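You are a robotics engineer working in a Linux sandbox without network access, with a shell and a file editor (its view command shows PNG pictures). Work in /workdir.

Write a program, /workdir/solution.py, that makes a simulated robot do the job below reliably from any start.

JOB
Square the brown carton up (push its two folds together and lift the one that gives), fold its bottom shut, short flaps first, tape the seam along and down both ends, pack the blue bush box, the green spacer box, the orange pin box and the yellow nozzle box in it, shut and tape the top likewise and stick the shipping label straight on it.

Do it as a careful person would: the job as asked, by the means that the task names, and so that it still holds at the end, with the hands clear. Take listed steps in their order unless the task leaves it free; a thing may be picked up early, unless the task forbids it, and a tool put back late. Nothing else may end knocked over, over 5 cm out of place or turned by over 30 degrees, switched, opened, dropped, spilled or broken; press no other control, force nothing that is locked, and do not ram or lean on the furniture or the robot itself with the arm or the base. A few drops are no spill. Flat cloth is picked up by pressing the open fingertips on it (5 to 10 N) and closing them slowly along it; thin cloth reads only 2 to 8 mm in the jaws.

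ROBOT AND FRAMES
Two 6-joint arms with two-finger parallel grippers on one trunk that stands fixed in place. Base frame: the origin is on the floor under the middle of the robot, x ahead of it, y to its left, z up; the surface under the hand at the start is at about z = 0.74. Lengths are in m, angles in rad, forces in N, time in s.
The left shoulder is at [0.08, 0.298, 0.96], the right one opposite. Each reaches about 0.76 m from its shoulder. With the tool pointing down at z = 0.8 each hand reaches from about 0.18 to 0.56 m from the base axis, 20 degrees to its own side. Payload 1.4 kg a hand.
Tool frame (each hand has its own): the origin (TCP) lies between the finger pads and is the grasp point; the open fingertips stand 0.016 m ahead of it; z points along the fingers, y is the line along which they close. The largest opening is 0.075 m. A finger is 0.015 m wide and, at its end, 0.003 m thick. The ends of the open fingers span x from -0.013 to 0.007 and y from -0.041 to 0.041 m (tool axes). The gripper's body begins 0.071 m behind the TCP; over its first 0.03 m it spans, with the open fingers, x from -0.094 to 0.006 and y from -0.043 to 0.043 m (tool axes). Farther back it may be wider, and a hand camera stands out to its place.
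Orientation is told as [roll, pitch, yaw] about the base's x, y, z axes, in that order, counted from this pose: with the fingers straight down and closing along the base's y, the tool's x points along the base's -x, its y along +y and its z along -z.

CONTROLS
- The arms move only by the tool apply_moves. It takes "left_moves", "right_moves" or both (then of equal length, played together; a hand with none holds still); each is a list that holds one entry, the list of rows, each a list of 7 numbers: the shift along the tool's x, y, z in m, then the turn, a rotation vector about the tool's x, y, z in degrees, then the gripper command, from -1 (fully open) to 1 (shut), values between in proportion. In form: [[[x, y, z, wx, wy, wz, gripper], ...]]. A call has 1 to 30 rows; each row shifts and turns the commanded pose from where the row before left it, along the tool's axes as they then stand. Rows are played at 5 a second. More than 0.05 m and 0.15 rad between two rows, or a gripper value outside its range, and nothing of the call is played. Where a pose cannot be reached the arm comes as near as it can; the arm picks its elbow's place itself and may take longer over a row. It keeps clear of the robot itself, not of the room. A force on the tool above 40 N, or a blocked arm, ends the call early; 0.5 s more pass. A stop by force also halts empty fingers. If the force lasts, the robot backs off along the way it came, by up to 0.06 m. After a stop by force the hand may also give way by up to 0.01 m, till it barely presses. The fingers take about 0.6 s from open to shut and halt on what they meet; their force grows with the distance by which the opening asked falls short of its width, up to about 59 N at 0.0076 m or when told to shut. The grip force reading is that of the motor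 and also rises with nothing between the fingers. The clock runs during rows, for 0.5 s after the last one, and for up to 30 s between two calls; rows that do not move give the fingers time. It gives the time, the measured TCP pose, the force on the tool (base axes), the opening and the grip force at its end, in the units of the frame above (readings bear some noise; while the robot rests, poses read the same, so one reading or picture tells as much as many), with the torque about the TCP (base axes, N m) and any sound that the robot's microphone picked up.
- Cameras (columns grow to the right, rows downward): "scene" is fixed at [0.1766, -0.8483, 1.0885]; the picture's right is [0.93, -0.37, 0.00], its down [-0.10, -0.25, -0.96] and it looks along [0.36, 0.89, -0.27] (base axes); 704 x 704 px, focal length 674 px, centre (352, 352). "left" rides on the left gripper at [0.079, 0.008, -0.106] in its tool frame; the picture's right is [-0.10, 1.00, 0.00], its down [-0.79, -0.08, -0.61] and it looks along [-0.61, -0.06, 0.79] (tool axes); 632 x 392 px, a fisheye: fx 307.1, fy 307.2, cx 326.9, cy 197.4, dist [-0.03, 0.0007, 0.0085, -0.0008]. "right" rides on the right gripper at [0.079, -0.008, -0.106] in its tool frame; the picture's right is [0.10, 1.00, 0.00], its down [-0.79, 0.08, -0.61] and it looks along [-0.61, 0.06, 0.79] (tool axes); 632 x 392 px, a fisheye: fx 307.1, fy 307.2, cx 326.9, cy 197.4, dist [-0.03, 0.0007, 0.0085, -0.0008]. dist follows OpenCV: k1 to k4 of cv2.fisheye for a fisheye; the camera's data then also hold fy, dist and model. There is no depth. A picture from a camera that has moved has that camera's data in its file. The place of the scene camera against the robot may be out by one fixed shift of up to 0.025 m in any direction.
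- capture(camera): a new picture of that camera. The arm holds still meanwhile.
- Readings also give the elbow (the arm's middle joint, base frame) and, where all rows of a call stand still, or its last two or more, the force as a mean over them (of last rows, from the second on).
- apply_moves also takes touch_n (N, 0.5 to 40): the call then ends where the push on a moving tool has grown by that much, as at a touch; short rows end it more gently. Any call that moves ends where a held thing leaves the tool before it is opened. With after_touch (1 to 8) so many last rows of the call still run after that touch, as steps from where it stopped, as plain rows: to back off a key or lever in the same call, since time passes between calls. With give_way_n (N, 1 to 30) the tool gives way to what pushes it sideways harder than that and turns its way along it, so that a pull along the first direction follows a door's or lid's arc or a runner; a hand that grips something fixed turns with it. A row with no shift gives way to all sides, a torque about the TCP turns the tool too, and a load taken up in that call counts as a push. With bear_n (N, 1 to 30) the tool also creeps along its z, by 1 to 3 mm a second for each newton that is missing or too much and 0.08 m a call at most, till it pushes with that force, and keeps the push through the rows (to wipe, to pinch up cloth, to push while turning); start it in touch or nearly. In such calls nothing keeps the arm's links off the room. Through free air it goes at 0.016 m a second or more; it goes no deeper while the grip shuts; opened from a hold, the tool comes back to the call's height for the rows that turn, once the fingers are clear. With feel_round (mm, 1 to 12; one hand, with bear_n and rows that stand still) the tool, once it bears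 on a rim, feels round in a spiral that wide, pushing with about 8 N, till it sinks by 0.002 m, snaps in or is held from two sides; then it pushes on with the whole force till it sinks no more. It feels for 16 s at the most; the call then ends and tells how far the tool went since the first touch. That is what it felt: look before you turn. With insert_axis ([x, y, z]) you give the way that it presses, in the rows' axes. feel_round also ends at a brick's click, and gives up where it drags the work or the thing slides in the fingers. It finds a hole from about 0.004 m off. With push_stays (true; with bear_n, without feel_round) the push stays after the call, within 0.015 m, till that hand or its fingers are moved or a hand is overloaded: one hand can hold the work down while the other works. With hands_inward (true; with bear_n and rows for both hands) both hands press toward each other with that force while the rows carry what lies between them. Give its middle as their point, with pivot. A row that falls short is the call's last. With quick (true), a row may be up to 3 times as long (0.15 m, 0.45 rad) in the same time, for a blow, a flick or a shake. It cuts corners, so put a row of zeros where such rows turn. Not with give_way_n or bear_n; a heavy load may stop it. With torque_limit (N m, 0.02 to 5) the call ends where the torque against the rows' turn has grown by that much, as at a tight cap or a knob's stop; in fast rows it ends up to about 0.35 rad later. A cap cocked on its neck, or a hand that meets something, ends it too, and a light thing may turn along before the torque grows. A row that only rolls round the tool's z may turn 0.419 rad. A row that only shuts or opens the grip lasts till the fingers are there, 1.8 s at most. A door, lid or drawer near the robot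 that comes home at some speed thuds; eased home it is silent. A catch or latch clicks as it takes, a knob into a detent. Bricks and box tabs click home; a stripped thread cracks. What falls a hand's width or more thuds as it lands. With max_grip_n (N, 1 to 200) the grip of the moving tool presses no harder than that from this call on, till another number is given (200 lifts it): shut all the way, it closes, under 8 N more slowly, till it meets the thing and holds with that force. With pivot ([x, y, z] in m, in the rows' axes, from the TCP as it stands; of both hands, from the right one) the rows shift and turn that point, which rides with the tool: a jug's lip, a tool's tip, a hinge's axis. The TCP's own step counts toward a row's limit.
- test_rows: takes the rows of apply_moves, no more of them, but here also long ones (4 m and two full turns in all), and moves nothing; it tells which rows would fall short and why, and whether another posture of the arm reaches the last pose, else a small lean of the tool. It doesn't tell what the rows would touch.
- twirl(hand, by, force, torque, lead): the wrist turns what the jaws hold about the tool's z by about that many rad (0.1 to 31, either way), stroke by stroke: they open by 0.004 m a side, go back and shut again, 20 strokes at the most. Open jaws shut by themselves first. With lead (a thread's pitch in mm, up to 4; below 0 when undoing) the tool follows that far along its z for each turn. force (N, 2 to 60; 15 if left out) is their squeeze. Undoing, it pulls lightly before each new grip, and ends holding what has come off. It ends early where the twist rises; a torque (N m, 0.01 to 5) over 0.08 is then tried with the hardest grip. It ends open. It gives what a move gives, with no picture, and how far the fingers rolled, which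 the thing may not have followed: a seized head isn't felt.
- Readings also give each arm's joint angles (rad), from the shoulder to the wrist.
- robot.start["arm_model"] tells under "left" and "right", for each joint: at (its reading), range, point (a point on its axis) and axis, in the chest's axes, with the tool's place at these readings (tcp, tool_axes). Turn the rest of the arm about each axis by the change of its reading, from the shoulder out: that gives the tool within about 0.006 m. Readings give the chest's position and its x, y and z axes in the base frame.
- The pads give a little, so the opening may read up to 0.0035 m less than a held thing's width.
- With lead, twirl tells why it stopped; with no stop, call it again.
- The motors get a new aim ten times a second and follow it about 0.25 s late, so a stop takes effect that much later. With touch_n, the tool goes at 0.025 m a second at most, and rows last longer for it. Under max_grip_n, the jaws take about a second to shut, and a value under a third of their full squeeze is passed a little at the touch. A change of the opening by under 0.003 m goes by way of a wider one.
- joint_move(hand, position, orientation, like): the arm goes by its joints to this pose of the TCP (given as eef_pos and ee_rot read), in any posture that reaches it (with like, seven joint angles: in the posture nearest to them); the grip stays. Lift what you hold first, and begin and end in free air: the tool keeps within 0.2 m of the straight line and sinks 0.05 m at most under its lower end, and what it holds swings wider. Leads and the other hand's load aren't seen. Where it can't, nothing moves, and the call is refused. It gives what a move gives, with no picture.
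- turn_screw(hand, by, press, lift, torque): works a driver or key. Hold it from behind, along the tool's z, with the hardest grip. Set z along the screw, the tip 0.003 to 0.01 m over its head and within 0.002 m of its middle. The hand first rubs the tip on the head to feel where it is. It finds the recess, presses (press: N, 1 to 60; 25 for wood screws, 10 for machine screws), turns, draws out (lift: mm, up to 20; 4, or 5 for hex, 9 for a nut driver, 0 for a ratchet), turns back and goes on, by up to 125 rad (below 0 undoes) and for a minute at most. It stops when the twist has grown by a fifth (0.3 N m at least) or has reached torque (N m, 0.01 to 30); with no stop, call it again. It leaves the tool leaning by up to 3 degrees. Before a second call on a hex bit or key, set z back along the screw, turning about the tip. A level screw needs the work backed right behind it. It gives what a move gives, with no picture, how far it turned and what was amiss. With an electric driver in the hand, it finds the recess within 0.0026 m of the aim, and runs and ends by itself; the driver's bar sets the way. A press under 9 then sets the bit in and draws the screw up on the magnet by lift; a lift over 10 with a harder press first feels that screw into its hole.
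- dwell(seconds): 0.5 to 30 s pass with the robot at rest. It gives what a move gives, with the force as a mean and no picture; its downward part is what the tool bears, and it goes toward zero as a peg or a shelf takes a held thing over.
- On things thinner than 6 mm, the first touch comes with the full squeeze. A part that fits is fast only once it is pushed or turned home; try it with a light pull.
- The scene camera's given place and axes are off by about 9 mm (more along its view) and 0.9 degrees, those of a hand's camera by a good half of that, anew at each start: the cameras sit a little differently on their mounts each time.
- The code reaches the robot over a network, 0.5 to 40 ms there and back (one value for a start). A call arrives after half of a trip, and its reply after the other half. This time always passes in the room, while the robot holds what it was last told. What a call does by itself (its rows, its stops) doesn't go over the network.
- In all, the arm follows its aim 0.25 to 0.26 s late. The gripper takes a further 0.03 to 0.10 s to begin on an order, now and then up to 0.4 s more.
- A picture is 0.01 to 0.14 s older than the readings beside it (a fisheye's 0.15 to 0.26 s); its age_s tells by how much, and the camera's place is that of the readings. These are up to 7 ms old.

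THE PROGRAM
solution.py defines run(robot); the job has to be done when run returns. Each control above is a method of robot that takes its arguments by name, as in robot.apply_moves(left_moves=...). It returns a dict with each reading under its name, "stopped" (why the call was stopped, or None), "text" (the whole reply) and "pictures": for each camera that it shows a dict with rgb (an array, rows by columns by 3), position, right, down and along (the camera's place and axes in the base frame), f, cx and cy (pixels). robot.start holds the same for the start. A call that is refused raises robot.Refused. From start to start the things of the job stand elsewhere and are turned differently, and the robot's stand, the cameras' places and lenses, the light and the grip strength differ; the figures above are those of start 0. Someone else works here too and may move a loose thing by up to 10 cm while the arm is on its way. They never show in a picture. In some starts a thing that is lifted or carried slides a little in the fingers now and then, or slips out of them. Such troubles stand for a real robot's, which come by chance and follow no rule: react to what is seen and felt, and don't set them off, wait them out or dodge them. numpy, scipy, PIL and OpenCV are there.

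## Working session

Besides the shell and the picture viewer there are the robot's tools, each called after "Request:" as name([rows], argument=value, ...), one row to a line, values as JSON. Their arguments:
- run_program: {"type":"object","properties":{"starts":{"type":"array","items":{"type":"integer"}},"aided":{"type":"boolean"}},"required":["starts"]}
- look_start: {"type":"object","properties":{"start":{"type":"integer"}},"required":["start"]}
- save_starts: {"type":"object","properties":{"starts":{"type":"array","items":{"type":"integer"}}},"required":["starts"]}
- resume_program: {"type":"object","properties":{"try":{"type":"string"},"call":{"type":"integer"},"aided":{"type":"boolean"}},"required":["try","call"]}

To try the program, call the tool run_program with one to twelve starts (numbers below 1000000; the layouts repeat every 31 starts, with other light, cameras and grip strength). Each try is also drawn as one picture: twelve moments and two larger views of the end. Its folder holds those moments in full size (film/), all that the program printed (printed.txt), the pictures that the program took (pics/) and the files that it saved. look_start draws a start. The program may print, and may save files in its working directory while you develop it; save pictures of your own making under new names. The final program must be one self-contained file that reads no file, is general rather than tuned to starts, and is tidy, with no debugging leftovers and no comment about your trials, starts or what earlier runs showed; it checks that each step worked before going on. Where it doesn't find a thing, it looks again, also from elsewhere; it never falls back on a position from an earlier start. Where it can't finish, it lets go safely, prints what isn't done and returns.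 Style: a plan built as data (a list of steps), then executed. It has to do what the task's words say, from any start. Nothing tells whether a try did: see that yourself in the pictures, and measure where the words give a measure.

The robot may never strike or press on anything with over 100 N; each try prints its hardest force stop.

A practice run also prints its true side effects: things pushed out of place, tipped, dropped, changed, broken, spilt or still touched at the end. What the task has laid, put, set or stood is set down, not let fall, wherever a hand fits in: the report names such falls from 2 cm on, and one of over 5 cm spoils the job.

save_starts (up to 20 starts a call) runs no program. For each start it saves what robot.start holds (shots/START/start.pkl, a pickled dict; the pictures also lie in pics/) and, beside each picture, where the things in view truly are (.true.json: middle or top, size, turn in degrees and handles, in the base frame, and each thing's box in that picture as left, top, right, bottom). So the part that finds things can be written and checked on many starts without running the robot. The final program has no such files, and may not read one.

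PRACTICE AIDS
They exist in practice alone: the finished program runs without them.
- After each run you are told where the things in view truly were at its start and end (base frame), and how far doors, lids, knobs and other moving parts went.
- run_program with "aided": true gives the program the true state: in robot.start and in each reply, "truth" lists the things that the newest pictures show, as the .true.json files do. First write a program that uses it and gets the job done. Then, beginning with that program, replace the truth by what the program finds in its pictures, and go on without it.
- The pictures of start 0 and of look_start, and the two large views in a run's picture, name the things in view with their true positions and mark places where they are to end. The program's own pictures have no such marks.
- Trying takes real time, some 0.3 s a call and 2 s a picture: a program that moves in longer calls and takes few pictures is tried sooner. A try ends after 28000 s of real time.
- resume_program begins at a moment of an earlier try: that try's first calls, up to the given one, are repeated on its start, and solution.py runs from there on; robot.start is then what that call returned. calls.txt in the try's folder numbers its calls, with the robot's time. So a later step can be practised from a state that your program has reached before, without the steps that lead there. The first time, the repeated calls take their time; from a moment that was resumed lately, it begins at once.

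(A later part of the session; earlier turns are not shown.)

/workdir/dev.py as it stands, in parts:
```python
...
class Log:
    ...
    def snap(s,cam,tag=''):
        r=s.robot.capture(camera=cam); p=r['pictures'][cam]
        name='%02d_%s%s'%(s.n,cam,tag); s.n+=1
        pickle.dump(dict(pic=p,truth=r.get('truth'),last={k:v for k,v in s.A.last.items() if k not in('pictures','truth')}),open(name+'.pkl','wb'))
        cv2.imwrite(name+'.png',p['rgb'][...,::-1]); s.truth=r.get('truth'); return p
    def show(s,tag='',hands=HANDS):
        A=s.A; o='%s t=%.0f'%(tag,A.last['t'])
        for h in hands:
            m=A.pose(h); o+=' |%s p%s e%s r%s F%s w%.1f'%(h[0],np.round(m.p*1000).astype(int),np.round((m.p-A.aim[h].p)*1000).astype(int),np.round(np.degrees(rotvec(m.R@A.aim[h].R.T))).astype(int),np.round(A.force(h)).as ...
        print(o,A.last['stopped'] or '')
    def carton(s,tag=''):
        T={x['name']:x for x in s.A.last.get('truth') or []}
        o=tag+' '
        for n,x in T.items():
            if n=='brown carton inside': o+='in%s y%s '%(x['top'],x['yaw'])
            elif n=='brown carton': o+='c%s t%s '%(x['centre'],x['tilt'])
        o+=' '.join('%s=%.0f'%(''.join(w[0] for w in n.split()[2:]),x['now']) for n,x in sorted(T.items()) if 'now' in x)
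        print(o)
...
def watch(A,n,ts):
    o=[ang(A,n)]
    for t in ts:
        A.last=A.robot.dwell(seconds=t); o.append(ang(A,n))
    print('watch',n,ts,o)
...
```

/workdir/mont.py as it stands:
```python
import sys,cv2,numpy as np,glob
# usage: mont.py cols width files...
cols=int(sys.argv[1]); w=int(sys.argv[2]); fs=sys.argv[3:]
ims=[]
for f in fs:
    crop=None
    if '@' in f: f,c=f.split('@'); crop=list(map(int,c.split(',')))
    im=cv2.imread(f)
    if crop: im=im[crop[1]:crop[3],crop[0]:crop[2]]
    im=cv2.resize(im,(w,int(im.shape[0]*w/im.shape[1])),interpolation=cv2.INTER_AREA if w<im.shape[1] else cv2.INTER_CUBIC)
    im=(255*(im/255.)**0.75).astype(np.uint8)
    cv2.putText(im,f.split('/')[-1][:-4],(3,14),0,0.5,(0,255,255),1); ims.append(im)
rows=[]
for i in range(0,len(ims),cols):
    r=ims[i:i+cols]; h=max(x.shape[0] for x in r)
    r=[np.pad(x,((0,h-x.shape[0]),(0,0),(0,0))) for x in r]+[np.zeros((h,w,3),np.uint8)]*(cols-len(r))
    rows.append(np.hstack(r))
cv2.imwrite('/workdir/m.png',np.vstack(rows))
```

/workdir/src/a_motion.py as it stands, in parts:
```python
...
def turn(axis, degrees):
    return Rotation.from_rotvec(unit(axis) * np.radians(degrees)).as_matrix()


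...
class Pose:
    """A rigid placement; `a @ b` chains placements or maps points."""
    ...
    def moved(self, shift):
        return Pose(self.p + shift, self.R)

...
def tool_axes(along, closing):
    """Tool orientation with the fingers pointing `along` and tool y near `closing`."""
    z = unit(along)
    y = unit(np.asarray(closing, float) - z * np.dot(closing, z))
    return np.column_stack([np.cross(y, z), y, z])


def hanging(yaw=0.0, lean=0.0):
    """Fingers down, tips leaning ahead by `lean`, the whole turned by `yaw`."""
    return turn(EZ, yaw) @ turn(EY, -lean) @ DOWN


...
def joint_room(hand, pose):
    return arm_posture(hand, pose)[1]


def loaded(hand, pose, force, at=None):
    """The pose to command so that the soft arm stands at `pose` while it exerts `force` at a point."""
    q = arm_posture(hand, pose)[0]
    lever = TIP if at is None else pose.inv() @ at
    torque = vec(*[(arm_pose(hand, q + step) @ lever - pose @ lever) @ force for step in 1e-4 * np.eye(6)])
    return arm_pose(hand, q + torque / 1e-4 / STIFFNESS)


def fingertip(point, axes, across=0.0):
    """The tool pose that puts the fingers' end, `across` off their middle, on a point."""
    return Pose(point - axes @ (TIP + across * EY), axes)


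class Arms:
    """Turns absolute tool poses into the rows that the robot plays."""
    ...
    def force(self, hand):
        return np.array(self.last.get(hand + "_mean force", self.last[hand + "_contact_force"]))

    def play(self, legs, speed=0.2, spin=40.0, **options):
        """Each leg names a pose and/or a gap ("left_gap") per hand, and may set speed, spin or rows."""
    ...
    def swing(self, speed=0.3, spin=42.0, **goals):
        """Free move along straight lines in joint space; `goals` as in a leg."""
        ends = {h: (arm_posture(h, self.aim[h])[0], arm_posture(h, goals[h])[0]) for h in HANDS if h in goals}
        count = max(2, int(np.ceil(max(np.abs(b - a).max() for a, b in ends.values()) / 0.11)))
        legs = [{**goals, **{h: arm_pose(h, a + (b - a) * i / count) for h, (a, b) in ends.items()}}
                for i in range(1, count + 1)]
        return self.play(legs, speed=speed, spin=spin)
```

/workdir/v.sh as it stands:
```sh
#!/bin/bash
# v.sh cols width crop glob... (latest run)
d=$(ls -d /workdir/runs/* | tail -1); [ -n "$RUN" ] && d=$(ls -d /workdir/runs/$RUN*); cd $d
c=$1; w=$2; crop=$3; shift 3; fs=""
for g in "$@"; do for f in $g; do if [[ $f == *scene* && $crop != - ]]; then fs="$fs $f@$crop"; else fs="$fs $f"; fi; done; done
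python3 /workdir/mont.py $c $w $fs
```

View /workdir/m.png

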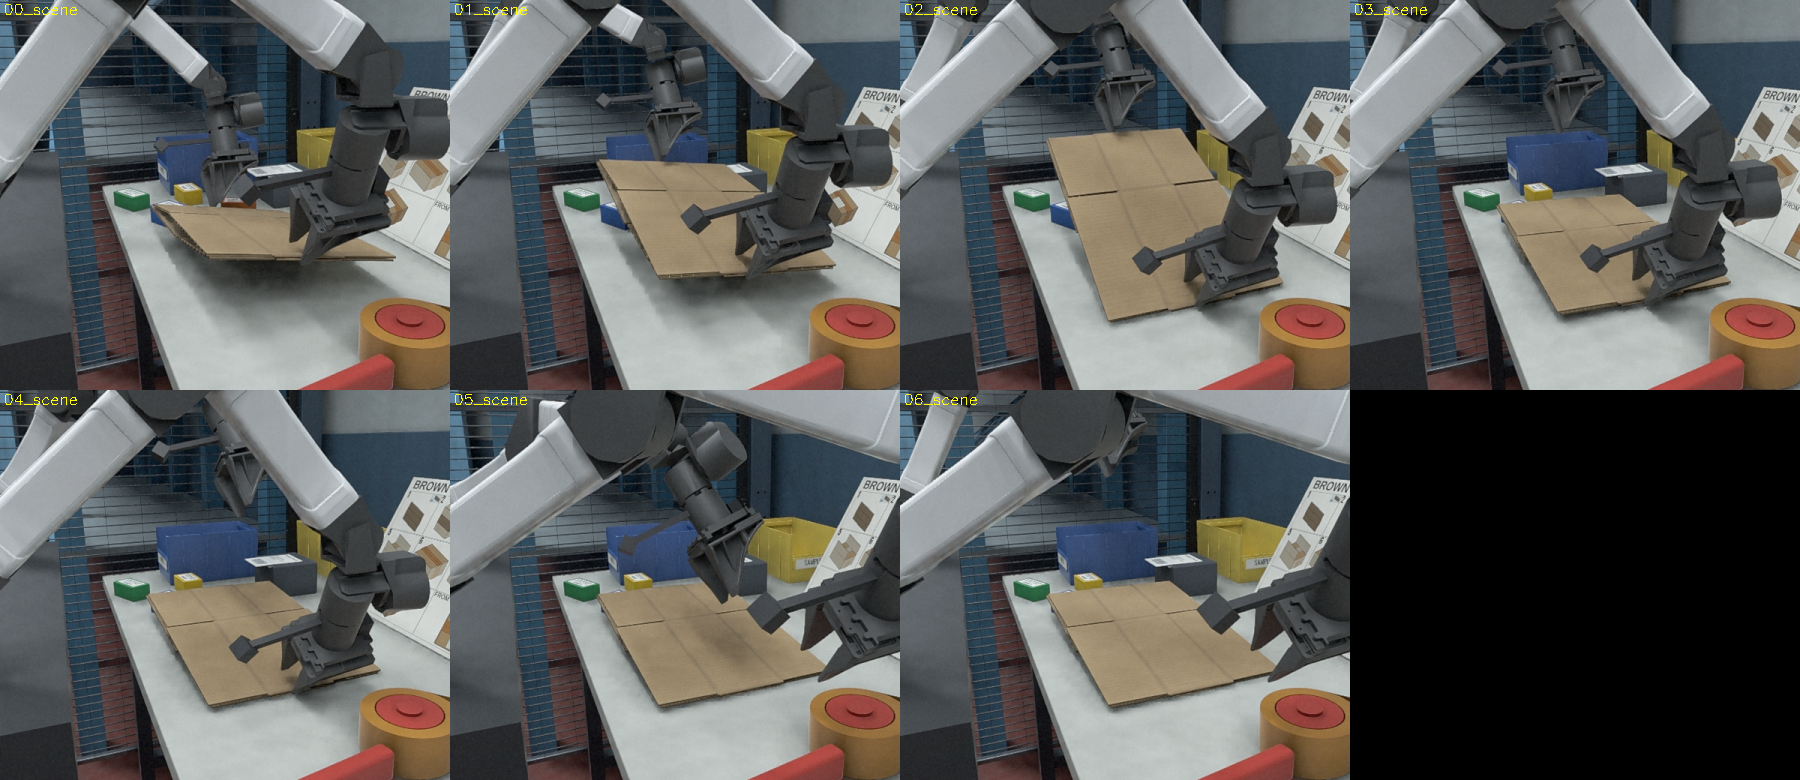

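```bash
cd /workdir; cat runs/011_start0/calls.txt | tail -3; cat > t3.py <<'E'
from dev import *
def clamp(h,c,half,phi,sig,cam,yaw=0):
    n=-SIDE[h]*EY; d=vec(np.sin(np.radians(phi)),0,-np.cos(np.radians(phi)))
    z=np.sin(np.radians(sig))*n+np.cos(np.radians(sig))*d
    R=tool_axes(z,np.cross(n,d))
    if R[:,0]@n*cam<0: R=R@turn(EZ,180)
    return Pose(c,turn(EZ,yaw))@fingertip(-n*half,R)
if __name__=='__main__':
  for half,zs in ((.1235,(.83,.91,.88)),(.0885,(.88,.93,.86)),(.0885,(.86,.88,.79))):
    for x,y,yaw in ((.38,-.1,0),(.43,-.1,0),(.43,-.1,-15),(.38,-.15,-20),(.43,0,0)):
      o=''
      for h in HANDS:
        for cam in (1,-1):
          best=max((min(joint_room(h,clamp(h,vec(x,y,z),half,p-45*i,s,cam,yaw)) for i,z in enumerate(zs)),s,p) for s in (55,65,75) for p in range(30,131,10))
          o+=' %s%+d %.2f s%d p%d'%(h[0],cam,*best)
      print(half,zs[0],x,y,yaw,o)
E
python3 t3.py
```

```text
34 44.6 s dwell
35 53.2 s dwell
36 53.2 s capture
0.1235 0.83 0.38 -0.1 0  l+1 -0.01 s55 p50 l-1 0.36 s55 p50 r+1 0.19 s55 p70 r-1 0.05 s55 p70
0.1235 0.83 0.43 -0.1 0  l+1 0.05 s55 p60 l-1 0.29 s65 p50 r+1 0.12 s55 p80 r-1 -0.03 s55 p70
0.1235 0.83 0.43 -0.1 -15  l+1 0.31 s65 p80 l-1 0.14 s75 p80 r+1 0.34 s65 p60 r-1 0.15 s75 p60
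0.1235 0.83 0.38 -0.15 -20  l+1 0.26 s65 p80 l-1 0.21 s75 p70 r+1 0.21 s65 p60 r-1 0.05 s65 p50
0.1235 0.83 0.43 0 0  l+1 0.29 s65 p60 l-1 0.21 s75 p60 r+1 0.29 s65 p60 r-1 0.21 s75 p60
0.0885 0.88 0.38 -0.1 0  l+1 -0.17 s55 p50 l-1 0.42 s55 p50 r+1 0.36 s55 p70 r-1 0.18 s65 p70
0.0885 0.88 0.43 -0.1 0  l+1 -0.08 s55 p50 l-1 0.49 s55 p60 r+1 0.24 s55 p70 r-1 0.16 s55 p70
0.0885 0.88 0.43 -0.1 -15  l+1 0.38 s65 p80 l-1 0.22 s75 p80 r+1 0.36 s65 p60 r-1 0.22 s65 p50
0.0885 0.88 0.38 -0.15 -20  l+1 0.30 s55 p70 l-1 0.37 s65 p70 r+1 0.27 s65 p50 r-1 0.14 s75 p40
0.0885 0.88 0.43 0 0  l+1 0.32 s65 p60 l-1 0.35 s65 p60 r+1 0.32 s65 p60 r-1 0.35 s65 p60
0.0885 0.86 0.38 -0.1 0  l+1 -0.17 s55 p50 l-1 0.42 s55 p50 r+1 0.36 s55 p60 r-1 0.19 s65 p60
0.0885 0.86 0.43 -0.1 0  l+1 -0.08 s55 p50 l-1 0.42 s55 p50 r+1 0.39 s55 p70 r-1 0.23 s65 p70
0.0885 0.86 0.43 -0.1 -15  l+1 0.39 s65 p70 l-1 0.34 s65 p70 r+1 0.35 s65 p40 r-1 0.28 s65 p40
0.0885 0.86 0.38 -0.15 -20  l+1 0.30 s55 p70 l-1 0.31 s65 p70 r+1 0.34 s65 p40 r-1 0.18 s75 p40
0.0885 0.86 0.43 0 0  l+1 0.32 s65 p60 l-1 0.36 s55 p60 r+1 0.32 s65 p60 r-1 0.36 s55 p60
```

```bash
cd /workdir; cat > solution.py <<'E'
import sys; sys.path.insert(0,'/workdir')
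from t3 import *
def both(c,half,rot,yaw,F=0):
    o={}
    for h in HANDS:
        P=clamp(h,vec(*c),half,70-rot,60,1,yaw)
        o[h]=loaded(h,P,turn(EZ,yaw)@EY*-SIDE[h]*F) if F else P
    return o
def run(robot):
    A=Arms(robot); L=Log(robot,A)
    c=(.445,-.093,.835)
    A.go('right',A.aim['right'].moved([-.03,-.25,.05]))
    A.swing(**both((.445,-.093,.92),.17,0,-5),left_gap=.05,right_gap=.05)
    A.play([both(c,.16,0,-3),both(c,.12,0,-3)],speed=.08); L.show(); L.carton()
    A.play([both(c,.12,0,-3,8)],speed=.05); L.show(); L.carton(); L.snap('scene')
    A.play([both((.42,-.1,.90),.12,15,-12,8),both((.42,-.1,.93),.12,30,-15,8),both((.42,-.1,.93),.12,45,-15,8)],speed=.1); L.show(); L.carton(); L.snap('scene')
    A.play([both((.42,-.1,z),.12,r,-15,8) for r,z in ((60,.93),(75,.92),(90,.90))],speed=.1); L.show(); L.carton(); L.snap('scene')
    A.play([both((.42,-.1,.876),.12,90,-15,8)],speed=.05); L.show(); L.carton()
    A.play([both((.42,-.1,.876),.12,90,-15),both((.42,-.1,.876),.15,90,-15)],speed=.08); L.carton(); L.snap('scene')
    watch(A,'right wall',[1,3])
E
```

```text
(no output)
```

Request:
resume_program(try="011_start0", call=35, aided=true)

```text
start 0: the program ran to its end; ended at 75 s after 14 calls; force stops 0; side effects: none; picture: runs/022_start0/film.png
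truly, at the start (base frame, m): brown carton middle [0.45, -0.045, 0.742], turned -90.0 degrees; blue bush box middle [0.367, 0.144, 0.759], turned -154.0 degrees; brown carton inside top [0.405, -0.045, 0.828], turned -90.0 degrees; green spacer box middle [0.307, 0.296, 0.757], turned -155.0 degrees; orange pin box middle [0.516, 0.154, 0.755], turned 67.0 degrees; yellow nozzle box middle [0.435, 0.281, 0.758], turned -174.0 degrees; shipping label middle [0.62, 0.205, 0.815], turned -90.0 degrees; brown carton front bottom flap middle [0.356, -0.045, 0.742], turned to 0.0 degrees (shut 90.0, open 0.0); brown carton left bottom flap middle [0.36, -0.01, 0.749], turned to 0.0 degrees (shut 90.0, open 0.0); brown carton back bottom flap middle [0.356, -0.215, 0.752], turned to 0.0 degrees (shut 90.0, open 0.0); brown carton left wall middle [0.45, -0.01, 0.749], turned to 2.0 degrees (shut 90.0, open 0.0); brown carton right bottom flap middle [0.36, -0.25, 0.745], turned to -0.0 degrees (shut 90.0, open 0.0); brown carton back wall middle [0.45, -0.215, 0.752], turned to 178.0 degrees (shut 90.0, open 0.0); notes bin middle [0.52, 0.415, 0.802], turned -90.0 degrees; brown carton right wall middle [0.45, -0.25, 0.745], turned to 2.0 degrees (shut 90.0, open 0.0); brown carton left top flap middle [0.54, -0.01, 0.749], turned to 0.0 degrees (shut 90.0, open 0.0)
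truly, at the end (base frame, m): brown carton middle [0.333, -0.066, 0.876], turned -108.0 degrees; blue bush box middle [0.367, 0.144, 0.759], turned -154.0 degrees; green spacer box middle [0.307, 0.296, 0.757], turned -155.0 degrees; orange pin box middle [0.521, 0.14, 0.755], turned 76.0 degrees; yellow nozzle box middle [0.435, 0.281, 0.758], turned -174.0 degrees; shipping label middle [0.62, 0.205, 0.815], turned -90.0 degrees; brown carton left wall middle [0.454, 0.028, 0.876], turned to 92.8 degrees (shut 90.0, open 0.0); brown carton right wall middle [0.38, -0.204, 0.876], turned to 92.8 degrees (shut 90.0, open 0.0); brown carton left bottom flap middle [0.454, 0.028, 0.966], turned to 0.0 degrees (shut 90.0, open 0.0); brown carton right bottom flap middle [0.38, -0.204, 0.966], turned to -0.0 degrees (shut 90.0, open 0.0); brown carton left top flap middle [0.453, 0.027, 0.787], turned to 1.1 degrees (shut 90.0, open 0.0); brown carton right top flap middle [0.38, -0.204, 0.787], turned to 0.0 degrees (shut 90.0, open 0.0); brown carton back wall middle [0.501, -0.11, 0.876], turned to 87.2 degrees (shut 90.0, open 0.0); brown carton back bottom flap middle [0.501, -0.11, 0.97], turned to 0.0 degrees (shut 90.0, open 0.0); brown carton back top flap middle [0.5, -0.11, 0.783], turned to 0.4 degrees (shut 90.0, open 0.0); brown carton front bottom flap middle [0.333, -0.066, 0.97], turned to 0.2 degrees (shut 90.0, open 0.0)
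truly, parts that move: brown carton front bottom flap turns from 90 (shut) to 0 (open) degrees: 0 at the start, 0 to 0.2 on the way, 0.2 at the end; brown carton left bottom flap turns from 90 (shut) to 0 (open) degrees: 0 at the start, 0 to 0 on the way, 0 at the end; brown carton back bottom flap turns from 90 (shut) to 0 (open) degrees: 0 at the start, 0 to 0 on the way, 0 at the end; brown carton left wall turns from 90 (shut) to 0 (open) degrees: 2 at the start, 2 to 135.1 on the way, 92.8 at the end; brown carton right bottom flap turns from 90 (shut) to 0 (open) degrees: -0 at the start, -0 to -0 on the way, -0 at the end; brown carton back wall turns from 90 (shut) to 0 (open) degrees: 178 at the start, 45 to 178 on the way, 87.2 at the end; brown carton right wall turns from 90 (shut) to 0 (open) degrees: 2 at the start, 2 to 135.1 on the way, 92.8 at the end; brown carton left top flap turns from 90 (shut) to 0 (open) degrees: 0 at the start, 0 to 1.1 on the way, 1.1 at the end
UNREACH right [ 0.389 -0.302  1.012] (array([-0.264,  0.478,  1.226,  1.585,  0.97 , -0.296]), np.float64(-0.048814863155198784))
   NOTE right hand out of reach, approached as far as the arm can: row 7 (row 7: joint 4 at its end (1 is at the shoulder); short by 0.013 m and 0.0 rad)
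 t=62 |l p[447  46 842] e[4 5 4] r[ 0 -1  1] F[-1 12  5] w49.7 |r p[ 435 -220  838] e[ 6  5 -1] r[ 0 -1 -1] F[ -4 -11   6] w49.7 
 c[0.451, -0.086, 0.742] t0 bbf=0 btf=0 bw=90 fbf=0 lbf=0 ltf=1 lw=90 rbf=-0 rtf=0 rw=90
 t=63 |l p[446  44 843] e[10  9  2] r[ 0 -1  4] F[ 2 19  4] w49.7 |r p[ 434 -219  838] e[12  1 -2] r[-2 -2 -2] F[ -1 -17   2] w49.7 
 c[0.451, -0.086, 0.742] t0 bbf=0 btf=0 bw=90 fbf=0 lbf=0 ltf=1 lw=90 rbf=-0 rtf=0 rw=90
 t=65 |l p[455  34 930] e[ 10  10 -14] r[ 4 -2  3] F[ 0 13 -1] w50.1 |r p[ 385 -218  932] e[  5   5 -11] r[-3 -1 -1] F[ -7 -13   0] w50.1 
 c[0.36, -0.074, 0.857] t45 in[0.389, -0.084, 0.949] y-106.0 bbf=0 btf=0 bw=88 lbf=0 ltf=1 lw=92 rbf=-0 rtf=0 rw=92
 t=67 |l p[457  33 902] e[  1  12 -12] r[ 3 -2 -1] F[-2 13  0] w49.9 |r p[ 388 -220  900] e[ -2   6 -14] r[-4 -1  1] F[ -7 -14   0] w50.1 
 c[0.333, -0.065, 0.894] t90 in[0.415, -0.095, 0.938] y-109.0 bbf=0 btf=0 bw=87 lbf=0 ltf=1 lw=93 rbf=-0 rtf=0 rw=93
 t=68 |l p[458  34 880] e[  2  12 -10] r[ 3 -2 -1] F[ 6 18  1] w49.9 |r p[ 390 -218  887] e[-1  8 -3] r[-1  0  0] F[ -6 -16   6] w50.2 
 c[0.334, -0.066, 0.878] t90 in[0.416, -0.094, 0.922] y-108.0 bbf=0 btf=0 bw=86 lbf=0 ltf=1 lw=94 rbf=-0 rtf=0 rw=94
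 c[0.333, -0.066, 0.876] t90 in[0.415, -0.092, 0.921] y-108.0 bbf=0 btf=0 bw=87 lbf=0 ltf=1 lw=93 rbf=-0 rtf=0 rw=93
watch right wall [1, 3] [92.8, 92.8, 92.8]
```

```bash
cd /workdir; ./v.sh 4 450 0,50,600,620 '0*.png'
```

```text
(no output)
```

View /workdir/m.png

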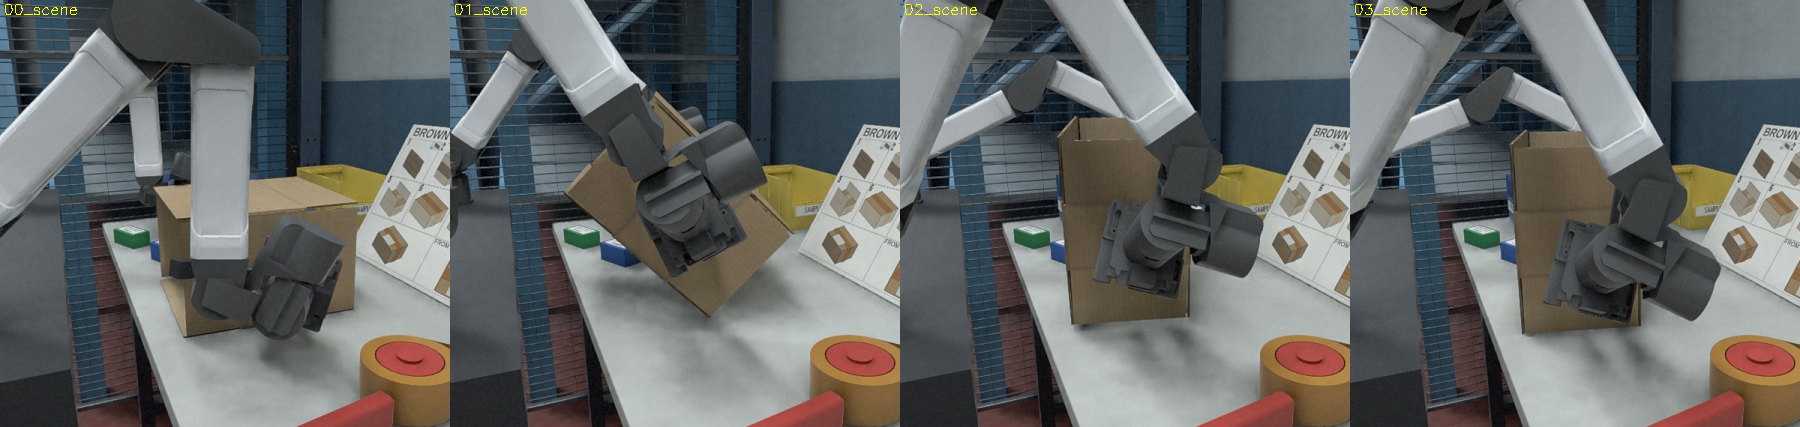

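```bash
cd /workdir; tail -2 runs/022_start0/calls.txt; cat > solution.py <<'E'
import sys; sys.path.insert(0,'/workdir')
from dev import *
C=Pose([.417,-.088,.923],turn(EZ,-18))
def fl(h,b,r=.06):
    s=SIDE[h]; c,n=np.cos(np.radians(b)),np.sin(np.radians(b))
    return C@fingertip(vec(0,s*(.12-r*n+.006*c),r*c+.004*n),hanging(-s*90,np.interp(b,[0,90,130,170],[40,30,18,8 if s>0 else 0])))
def run(robot):
    A=Arms(robot); L=Log(robot,A)
    A.play([{h:A.aim[h].moved(C.R@vec(-.04,SIDE[h]*.04,.03)) for h in HANDS}])
    A.swing(**{h:fl(h,-15).moved(C.R@vec(0,SIDE[h]*.06,.0)) for h in HANDS},left_gap=0,right_gap=0)
    for h,tops in (('right',(90,120,150,170)),('left',(165,))):
      for top in tops:
        A.go(h,*[fl(h,b) for b in np.linspace(-15,top,10)],speed=.1); L.carton('at %d'%top); L.show('',[h])
        if top>160: L.snap('scene'); L.snap(h)
        A.go(h,*[fl(h,b) for b in np.linspace(top,30,5)],speed=.24)
        watch(A,h+' bottom flap',[1])
      A.go(h,fl(h,-15).moved(C.R@vec(0,SIDE[h]*.06,.0)))
    L.carton()
if __name__=='__main__':
    for b in (-20,0,45,90,145,170): print([joint_room(h,fl(h,b)) for h in HANDS])
E
python3 solution.py
```

```text
48 71.1 s dwell
49 74.7 s dwell
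[np.float64(-0.08984714856386922), np.float64(0.4671701131799282)]
[np.float64(-0.0805814286508213), np.float64(0.5005072114794578)]
[np.float64(0.014521237286260202), np.float64(0.5910901537435396)]
[np.float64(0.18487018874023353), np.float64(0.7059349364741931)]
[np.float64(0.21023658175499915), np.float64(0.6215191306375007)]
[np.float64(0.20941909918958546), np.float64(0.5214436677097585)]
```

```bash
cd /workdir; sed -i 's/hanging(-s\*90,/hanging(-s*90+(np.interp(b,[0,90],[25,5]) if s>0 else 0),/' solution.py; python3 solution.py
```

```text
[np.float64(0.5187693067901438), np.float64(0.4671701131799282)]
[np.float64(0.5293246417735482), np.float64(0.5005072114794578)]
[np.float64(0.3573302271936025), np.float64(0.5910901537435396)]
[np.float64(0.27927697087370507), np.float64(0.7059349364741931)]
[np.float64(0.24210279472693474), np.float64(0.6215191306375007)]
[np.float64(0.21785363217489429), np.float64(0.5214436677097585)]
```

Request:
resume_program(try="022_start0", call=49, aided=true)

```text
start 0: the program ran to its end; ended at 118 s after 23 calls; force stops 1, the hardest at 40 N; side effects: pk carton right bottom is still touched; picture: runs/023_start0/film.png
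truly, at the start (base frame, m): brown carton middle [0.45, -0.045, 0.742], turned -90.0 degrees; blue bush box middle [0.367, 0.144, 0.759], turned -154.0 degrees; brown carton inside top [0.405, -0.045, 0.828], turned -90.0 degrees; green spacer box middle [0.307, 0.296, 0.757], turned -155.0 degrees; orange pin box middle [0.516, 0.154, 0.755], turned 67.0 degrees; yellow nozzle box middle [0.435, 0.281, 0.758], turned -174.0 degrees; shipping label middle [0.62, 0.205, 0.815], turned -90.0 degrees; brown carton front bottom flap middle [0.356, -0.045, 0.742], turned to 0.0 degrees (shut 90.0, open 0.0); brown carton left bottom flap middle [0.36, -0.01, 0.749], turned to 0.0 degrees (shut 90.0, open 0.0); brown carton back bottom flap middle [0.356, -0.215, 0.752], turned to 0.0 degrees (shut 90.0, open 0.0); brown carton left wall middle [0.45, -0.01, 0.749], turned to 2.0 degrees (shut 90.0, open 0.0); brown carton right bottom flap middle [0.36, -0.25, 0.745], turned to -0.0 degrees (shut 90.0, open 0.0); brown carton back wall middle [0.45, -0.215, 0.752], turned to 178.0 degrees (shut 90.0, open 0.0); notes bin middle [0.52, 0.415, 0.802], turned -90.0 degrees; brown carton right wall middle [0.45, -0.25, 0.745], turned to 2.0 degrees (shut 90.0, open 0.0); brown carton left top flap middle [0.54, -0.01, 0.749], turned to 0.0 degrees (shut 90.0, open 0.0)
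truly, at the end (base frame, m): brown carton middle [0.307, -0.172, 0.876], turned -102.0 degrees; blue bush box middle [0.366, 0.149, 0.759], turned -151.0 degrees; green spacer box middle [0.307, 0.296, 0.757], turned -155.0 degrees; orange pin box middle [0.521, 0.14, 0.755], turned 76.0 degrees; brown carton right bottom flap middle [0.37, -0.299, 0.96], turned to 31.0 degrees (shut 90.0, open 0.0); brown carton right wall middle [0.363, -0.32, 0.876], turned to 82.0 degrees (shut 90.0, open 0.0); brown carton front bottom flap middle [0.307, -0.172, 0.97], turned to 0.2 degrees (shut 90.0, open 0.0); brown carton back bottom flap middle [0.472, -0.231, 0.97], turned to -2.3 degrees (shut 90.0, open 0.0); brown carton back wall middle [0.47, -0.231, 0.876], turned to 98.0 degrees (shut 90.0, open 0.0); brown carton left bottom flap middle [0.414, -0.083, 0.966], turned to 1.5 degrees (shut 90.0, open 0.0); brown carton right top flap middle [0.363, -0.32, 0.787], turned to 0.0 degrees (shut 90.0, open 0.0); brown carton left wall middle [0.414, -0.082, 0.876], turned to 82.0 degrees (shut 90.0, open 0.0); brown carton front top flap middle [0.307, -0.172, 0.783], turned to 0.4 degrees (shut 90.0, open 0.0); brown carton back top flap middle [0.47, -0.23, 0.783], turned to 0.8 degrees (shut 90.0, open 0.0); brown carton left top flap middle [0.414, -0.083, 0.787], turned to 1.0 degrees (shut 90.0, open 0.0); red tape gun middle [0.474, -0.456, 0.769], turned 10.0 degrees
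truly, parts that move: brown carton front bottom flap turns from 90 (shut) to 0 (open) degrees: 0 at the start, 0 to 0.2 on the way, 0.2 at the end; brown carton left bottom flap turns from 90 (shut) to 0 (open) degrees: 0 at the start, 0 to 2.5 on the way, 1.5 at the end; brown carton back bottom flap turns from 90 (shut) to 0 (open) degrees: 0 at the start, -5.3 to 0 on the way, -2.3 at the end; brown carton left wall turns from 90 (shut) to 0 (open) degrees: 2 at the start, 2 to 94.5 on the way, 82 at the end; brown carton right bottom flap turns from 90 (shut) to 0 (open) degrees: -0 at the start, -0 to 59.6 on the way, 31 at the end; brown carton back wall turns from 90 (shut) to 0 (open) degrees: 178 at the start, 85.5 to 178 on the way, 98 at the end; brown carton right wall turns from 90 (shut) to 0 (open) degrees: 2 at the start, 2 to 94.5 on the way, 82 at the end; brown carton left top flap turns from 90 (shut) to 0 (open) degrees: 0 at the start, 0 to 1.1 on the way, 1 at the end
UNREACH left [0.441 0.106 0.912] (array([0.088, 0.998, 1.153, 1.556, 0.613, 1.276]), np.float64(-0.02009774071088466))
   NOTE left hand out of reach, approached as far as the arm can: row 2 (row 2: joint 4 at its end (1 is at the shoulder); short by 0.022 m and 0.0 rad)
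UNREACH left [0.437 0.105 0.917] (array([0.095, 0.978, 1.154, 1.538, 0.627, 1.178]), np.float64(-0.0024399126182728104))
at 90 c[0.361, 0.001, 0.876] t90 in[0.445, -0.022, 0.921] y-106.0 bbf=0 bw=93 fbf=0 lbf=1 ltf=1 lw=87 rbf=9 rtf=0 rw=87
 t=84 |r p[ 394 -156  940] e[-1 -2  1] r[0 0 0] F[-3 -3  2] w0.0 
watch right bottom flap [1] [1.3, 1.3]
at 120 c[0.363, 0.003, 0.876] t90 in[0.447, -0.021, 0.921] y-106.0 bbf=0 bw=94 fbf=0 lbf=2 ltf=1 lw=86 rbf=28 rtf=0 rw=86
 t=90 |r p[ 395 -156  916] e[1 1 5] r[ 1 -1  0] F[-4 -5 12] w0.0 
watch right bottom flap [1] [10.3, 10.3]
   NOTE stopped in row 13 (right hand): the force on the tool passed its limit at 40 N (the readings are from after the stop); the commanded pose is now the measured one
at 150 c[0.367, 0.005, 0.876] t90 in[0.451, -0.017, 0.921] y-105.0 bbf=-1 bw=95 fbf=0 lbf=2 ltf=1 lw=85 rbf=36 rtf=0 rw=85
 t=96 |r p[ 394 -162  904] e[0 0 0] r[0 0 0] F[ 1 -2  2] w0.0 stopped in row 13 (right hand): the force on the tool passed its limit at 40 N (the readings are from after the stop); the commanded pose is now the measured one
watch right bottom flap [1] [19.7, 19.7]
at 170 c[0.369, 0.006, 0.876] t90 in[0.453, -0.016, 0.921] y-104.0 bbf=-5 bw=95 fbf=0 lbf=2 ltf=1 lw=85 rbf=60 rtf=0 rw=85
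 t=104 |r p[ 389 -179  888] e[5 9 7] r[ 3 -1  0] F[-2 -2 19] w0.0 
watch right bottom flap [1] [28.3, 28.3]
at 165 c[0.308, -0.171, 0.876] t90 in[0.393, -0.189, 0.921] y-102.0 bbf=-2 bw=98 fbf=0 lbf=1 ltf=1 lw=82 rbf=30 rtf=0 rw=82
 t=113 |l p[456  -8 874] e[  7 -19  -8] r[-1  1  1] F[-5  5 -1] w0.0 
watch left bottom flap [1] [1.5, 1.5]
 c[0.307, -0.172, 0.876] t90 in[0.392, -0.19, 0.921] y-102.0 bbf=-2 btf=1 bw=98 fbf=0 ftf=0 lbf=2 ltf=1 lw=82 rbf=31 rtf=0 rw=82
```

```bash
cd /workdir; ./v.sh 4 450 0,50,600,620 '0*.png'
```

```text
(no output)
```

View /workdir/m.png

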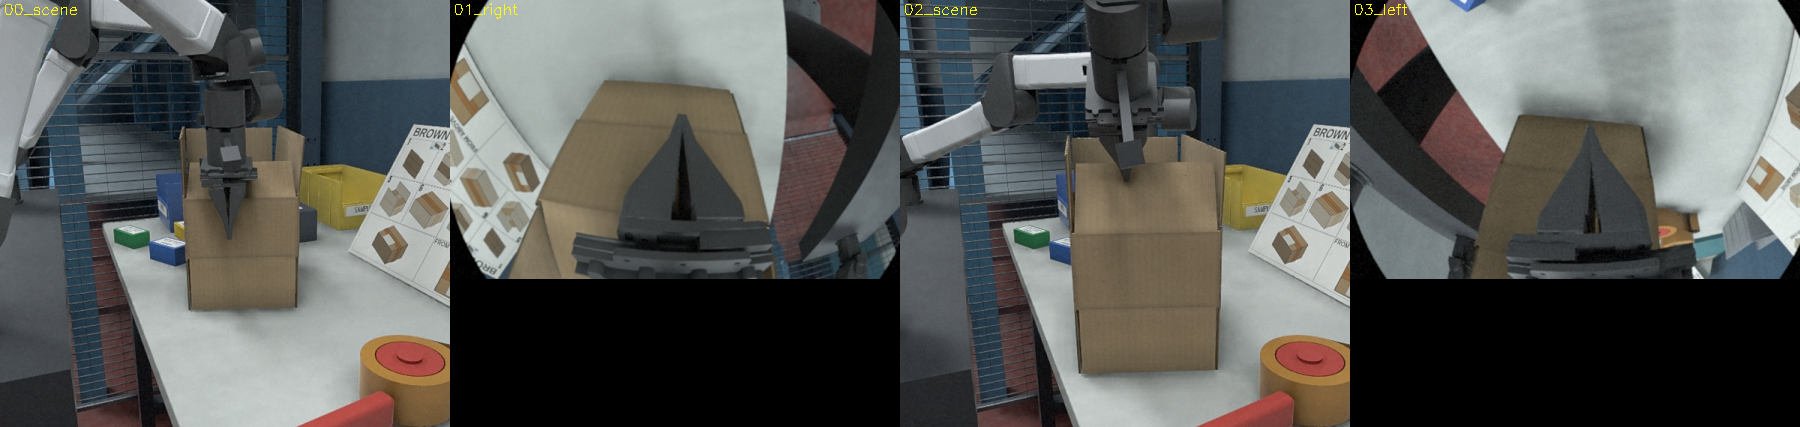

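```bash
cd /workdir; cat > solution.py <<'E'
import sys; sys.path.insert(0,'/workdir')
from dev import *
C=Pose([.417,-.088,.923],turn(EZ,-18))
def fl(h,b,r=.06):
    s=SIDE[h]; c,n=np.cos(np.radians(b)),np.sin(np.radians(b)); r=np.interp(b,[0,90,170],[.07,.05,.045])
    return C@fingertip(vec(-.02,s*(.12-r*n+.008*c),r*c+.004*n),turn(EX,-s*np.interp(b,[0,90,130,170],[35,25,10,-5]))@hanging(0,np.interp(b,[0,90,170],[25,10,3])))
two=lambda b:{h:fl(h,b) for h in HANDS}
def run(robot):
    A=Arms(robot); L=Log(robot,A)
    A.play([{h:A.aim[h].moved(C.R@vec(-.04,SIDE[h]*.02,.0)) for h in HANDS}])
    A.swing(**{h:fl(h,-15).moved(C.R@vec(0,SIDE[h]*.03,.0)) for h in HANDS},left_gap=0,right_gap=0)
    b0=-15
    for top in (90,120,150,170):
        A.play([two(b) for b in np.linspace(b0,top,10)],speed=.1); L.carton('at %d'%top); L.show()
        if top in(120,170): L.snap('scene'); L.snap('left')
        b0=20
        A.play([two(b) for b in np.linspace(top,b0,5)],speed=.24); L.carton('  rest')
    L.snap('scene')
if __name__=='__main__':
    for b in (-20,0,45,90,145,170): print([joint_room(h,fl(h,b)) for h in HANDS])
E
python3 solution.py
```

```text
[np.float64(0.7500489200490299), np.float64(0.8428671425255216)]
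[np.float64(0.7633281138864914), np.float64(0.8724676028939169)]
[np.float64(0.616345555417237), np.float64(0.8604211496667147)]
[np.float64(0.47916676429036653), np.float64(0.8297733483924825)]
[np.float64(0.20318416425863206), np.float64(0.5911177180224436)]
[np.float64(0.006313047915754488), np.float64(0.4613866020036155)]
```

Request:
resume_program(try="022_start0", call=49, aided=true)

```text
start 0: the program ran to its end; ended at 99 s after 15 calls; force stops 0; side effects: none; picture: runs/024_start0/film.png
truly, at the start (base frame, m): brown carton middle [0.45, -0.045, 0.742], turned -90.0 degrees; blue bush box middle [0.367, 0.144, 0.759], turned -154.0 degrees; brown carton inside top [0.405, -0.045, 0.828], turned -90.0 degrees; green spacer box middle [0.307, 0.296, 0.757], turned -155.0 degrees; orange pin box middle [0.516, 0.154, 0.755], turned 67.0 degrees; yellow nozzle box middle [0.435, 0.281, 0.758], turned -174.0 degrees; shipping label middle [0.62, 0.205, 0.815], turned -90.0 degrees; brown carton front bottom flap middle [0.356, -0.045, 0.742], turned to 0.0 degrees (shut 90.0, open 0.0); brown carton left bottom flap middle [0.36, -0.01, 0.749], turned to 0.0 degrees (shut 90.0, open 0.0); brown carton back bottom flap middle [0.356, -0.215, 0.752], turned to 0.0 degrees (shut 90.0, open 0.0); brown carton left wall middle [0.45, -0.01, 0.749], turned to 2.0 degrees (shut 90.0, open 0.0); brown carton right bottom flap middle [0.36, -0.25, 0.745], turned to -0.0 degrees (shut 90.0, open 0.0); brown carton back wall middle [0.45, -0.215, 0.752], turned to 178.0 degrees (shut 90.0, open 0.0); notes bin middle [0.52, 0.415, 0.802], turned -90.0 degrees; brown carton right wall middle [0.45, -0.25, 0.745], turned to 2.0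 degrees (shut 90.0, open 0.0); brown carton left top flap middle [0.54, -0.01, 0.749], turned to 0.0 degrees (shut 90.0, open 0.0)
truly, at the end (base frame, m): brown carton middle [0.332, -0.061, 0.876], turned -107.0 degrees; blue bush box middle [0.367, 0.144, 0.759], turned -154.0 degrees; green spacer box middle [0.307, 0.296, 0.757], turned -155.0 degrees; orange pin box middle [0.521, 0.14, 0.755], turned 76.0 degrees; yellow nozzle box middle [0.435, 0.281, 0.758], turned -174.0 degrees; shipping label middle [0.62, 0.205, 0.815], turned -90.0 degrees; brown carton left bottom flap middle [0.437, -0.01, 0.934], turned to 76.1 degrees (shut 90.0, open 0.0); brown carton right bottom flap middle [0.393, -0.164, 0.932], turned to 78.0 degrees (shut 90.0, open 0.0); brown carton left wall middle [0.45, 0.03, 0.876], turned to 88.9 degrees (shut 90.0, open 0.0); brown carton right wall middle [0.38, -0.204, 0.876], turned to 88.9 degrees (shut 90.0, open 0.0); brown carton front bottom flap middle [0.333, -0.061, 0.97], turned to 0.5 degrees (shut 90.0, open 0.0); brown carton back bottom flap middle [0.498, -0.114, 0.97], turned to 0.0 degrees (shut 90.0, open 0.0); brown carton back wall middle [0.498, -0.114, 0.876], turned to 91.1 degrees (shut 90.0, open 0.0); brown carton right top flap middle [0.38, -0.204, 0.787], turned to 0.0 degrees (shut 90.0, open 0.0); brown carton front top flap middle [0.333, -0.061, 0.783], turned to 0.7 degrees (shut 90.0, open 0.0); brown carton back top flap middle [0.497, -0.113, 0.783], turned to 0.8 degrees (shut 90.0, open 0.0)
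truly, parts that move: brown carton front bottom flap turns from 90 (shut) to 0 (open) degrees: 0 at the start, 0 to 0.8 on the way, 0.5 at the end; brown carton left bottom flap turns from 90 (shut) to 0 (open) degrees: 0 at the start, 0 to 142.7 on the way, 76.1 at the end; brown carton back bottom flap turns from 90 (shut) to 0 (open) degrees: 0 at the start, 0 to 0 on the way, 0 at the end; brown carton left wall turns from 90 (shut) to 0 (open) degrees: 2 at the start, 2 to 92.8 on the way, 88.9 at the end; brown carton right bottom flap turns from 90 (shut) to 0 (open) degrees: -0 at the start, -0 to 147.9 on the way, 78 at the end; brown carton back wall turns from 90 (shut) to 0 (open) degrees: 178 at the start, 87.2 to 178 on the way, 91.1 at the end; brown carton right wall turns from 90 (shut) to 0 (open) degrees: 2 at the start, 2 to 92.8 on the way, 88.9 at the end; brown carton left top flap turns from 90 (shut) to 0 (open) degrees: 0 at the start, 0 to 1.1 on the way, 1 at the end
at 90 c[0.334, -0.06, 0.876] t90 bbf=0 bw=89 fbf=0 ftf=1 lbf=76 ltf=1 lw=91 rbf=80 rtf=0 rw=91
 t=83 |l p[419 -13 954] e[ 2 -5 13] r[-2  1  1] F[-3  3  3] w0.0 |r p[ 371 -150  945] e[1 3 4] r[ 1 -1  0] F[-2  0  3] w0.0 
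  rest c[0.333, -0.059, 0.876] t90 bbf=0 bw=90 fbf=0 ftf=1 lbf=37 ltf=1 lw=90 rbf=39 rtf=0 rw=90
at 120 c[0.333, -0.059, 0.876] t90 bbf=0 bw=90 fbf=0 ftf=1 lbf=103 ltf=1 lw=90 rbf=108 rtf=0 rw=90
 t=88 |l p[417 -15 930] e[-1 -9 12] r[-4  2  1] F[-3  1  3] w0.0 |r p[ 372 -148  920] e[2 7 3] r[ 2 -1  0] F[1 1 2] w0.0 
  rest c[0.333, -0.059, 0.876] t90 bbf=0 btf=0 bw=91 fbf=0 ftf=2 lbf=52 lw=89 rbf=55 rtf=0 rw=89
at 150 c[0.333, -0.059, 0.876] t90 bbf=0 btf=0 bw=91 fbf=0 ftf=1 lbf=131 lw=89 rbf=134 rtf=0 rw=89
 t=92 |l p[420  -6 909] e[ -3 -11   8] r[-4  2  1] F[-7  1  1] w0.0 |r p[ 369 -161  902] e[2 6 1] r[ 2 -1  0] F[-2  0  2] w0.0 
  rest c[0.333, -0.059, 0.876] t90 bbf=0 btf=0 bw=91 fbf=0 ftf=1 lbf=67 lw=89 rbf=69 rtf=0 rw=89
   NOTE left hand out of reach, approached as far as the arm can: row 10 (row 10: joint 4 at its end (1 is at the shoulder); short by 0.004 m and 0.052 rad)
at 170 c[0.335, -0.06, 0.876] t90 bbf=0 btf=1 bw=90 fbf=1 ftf=1 lbf=143 lw=90 rbf=148 rtf=0 rw=90
 t=97 |l p[429  -4 901] e[  2 -21   6] r[-7  0  0] F[-7  2  0] w0.0 |r p[ 366 -170  896] e[2 8 1] r[3 0 0] F[-1  1  4] w0.0 
  rest c[0.332, -0.061, 0.876] t90 bbf=0 btf=1 bw=91 fbf=0 ftf=1 lbf=76 lw=89 rbf=78 rtf=0 rw=89
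```

```bash
cd /workdir; ./v.sh 5 400 0,50,600,620 '0*.png'
```

```text
(no output)
```

View /workdir/m.png

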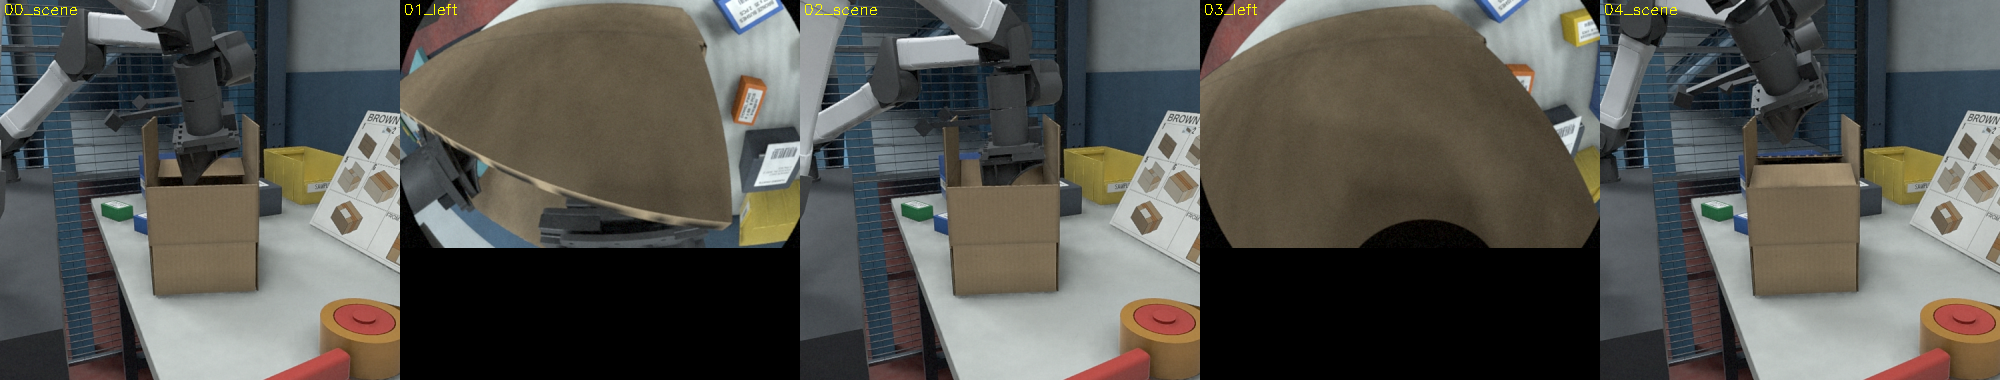

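```bash
cd /workdir; sed -n 50,64p runs/024_start0/calls.txt | tr '\n' ';'; cat > solution.py <<'E'
import sys; sys.path.insert(0,'/workdir')
from dev import *
C=Pose([.415,-.087,.923],turn(EZ,-17))
def fl(b,r=.06):
    c,n=np.cos(np.radians(b)),np.sin(np.radians(b))
    return C@fingertip(vec(-(.085-r*n+.006*c),-.03,.0035+r*c+.004*n),hanging(30,np.interp(b,[0,90],[50,25])))
def run(robot):
    A=Arms(robot); L=Log(robot,A)
    H=C@fingertip(vec(.03,.117,.002),turn(EX,-30)@hanging(0,10))
    A.play([dict(right=A.aim['right'].moved([-.03,-.04,.05]),left=H.moved([0,0,.06])),dict(right=fl(-20).moved([0,0,.05])),dict(right=fl(-20),left=H),dict(left=loaded('left',H,vec(0,0,-10)))]); L.show(); L.carton()
    for b in (10,20,30,45,60,75,90,105):
        A.go('right',fl(b),speed=.05); L.carton('at %d F%s'%(b,A.force('right')))
    L.snap('scene')
    A.go('right',fl(60),fl(20),fl(0)); L.carton('  rest')
    L.snap('scene')
E
```

```text
50 75.6 s apply_moves;51 80.6 s apply_moves;52 83.4 s apply_moves;53 85.1 s apply_moves;54 87.7 s apply_moves;55 87.7 s capture;56 87.8 s capture;57 89.5 s apply_moves;58 92.1 s apply_moves;59 94.0 s apply_moves;60 96.6 s apply_moves;61 96.7 s capture;62 96.7 s capture;63 98.9 s apply_moves;64 98.9 s capture;
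```

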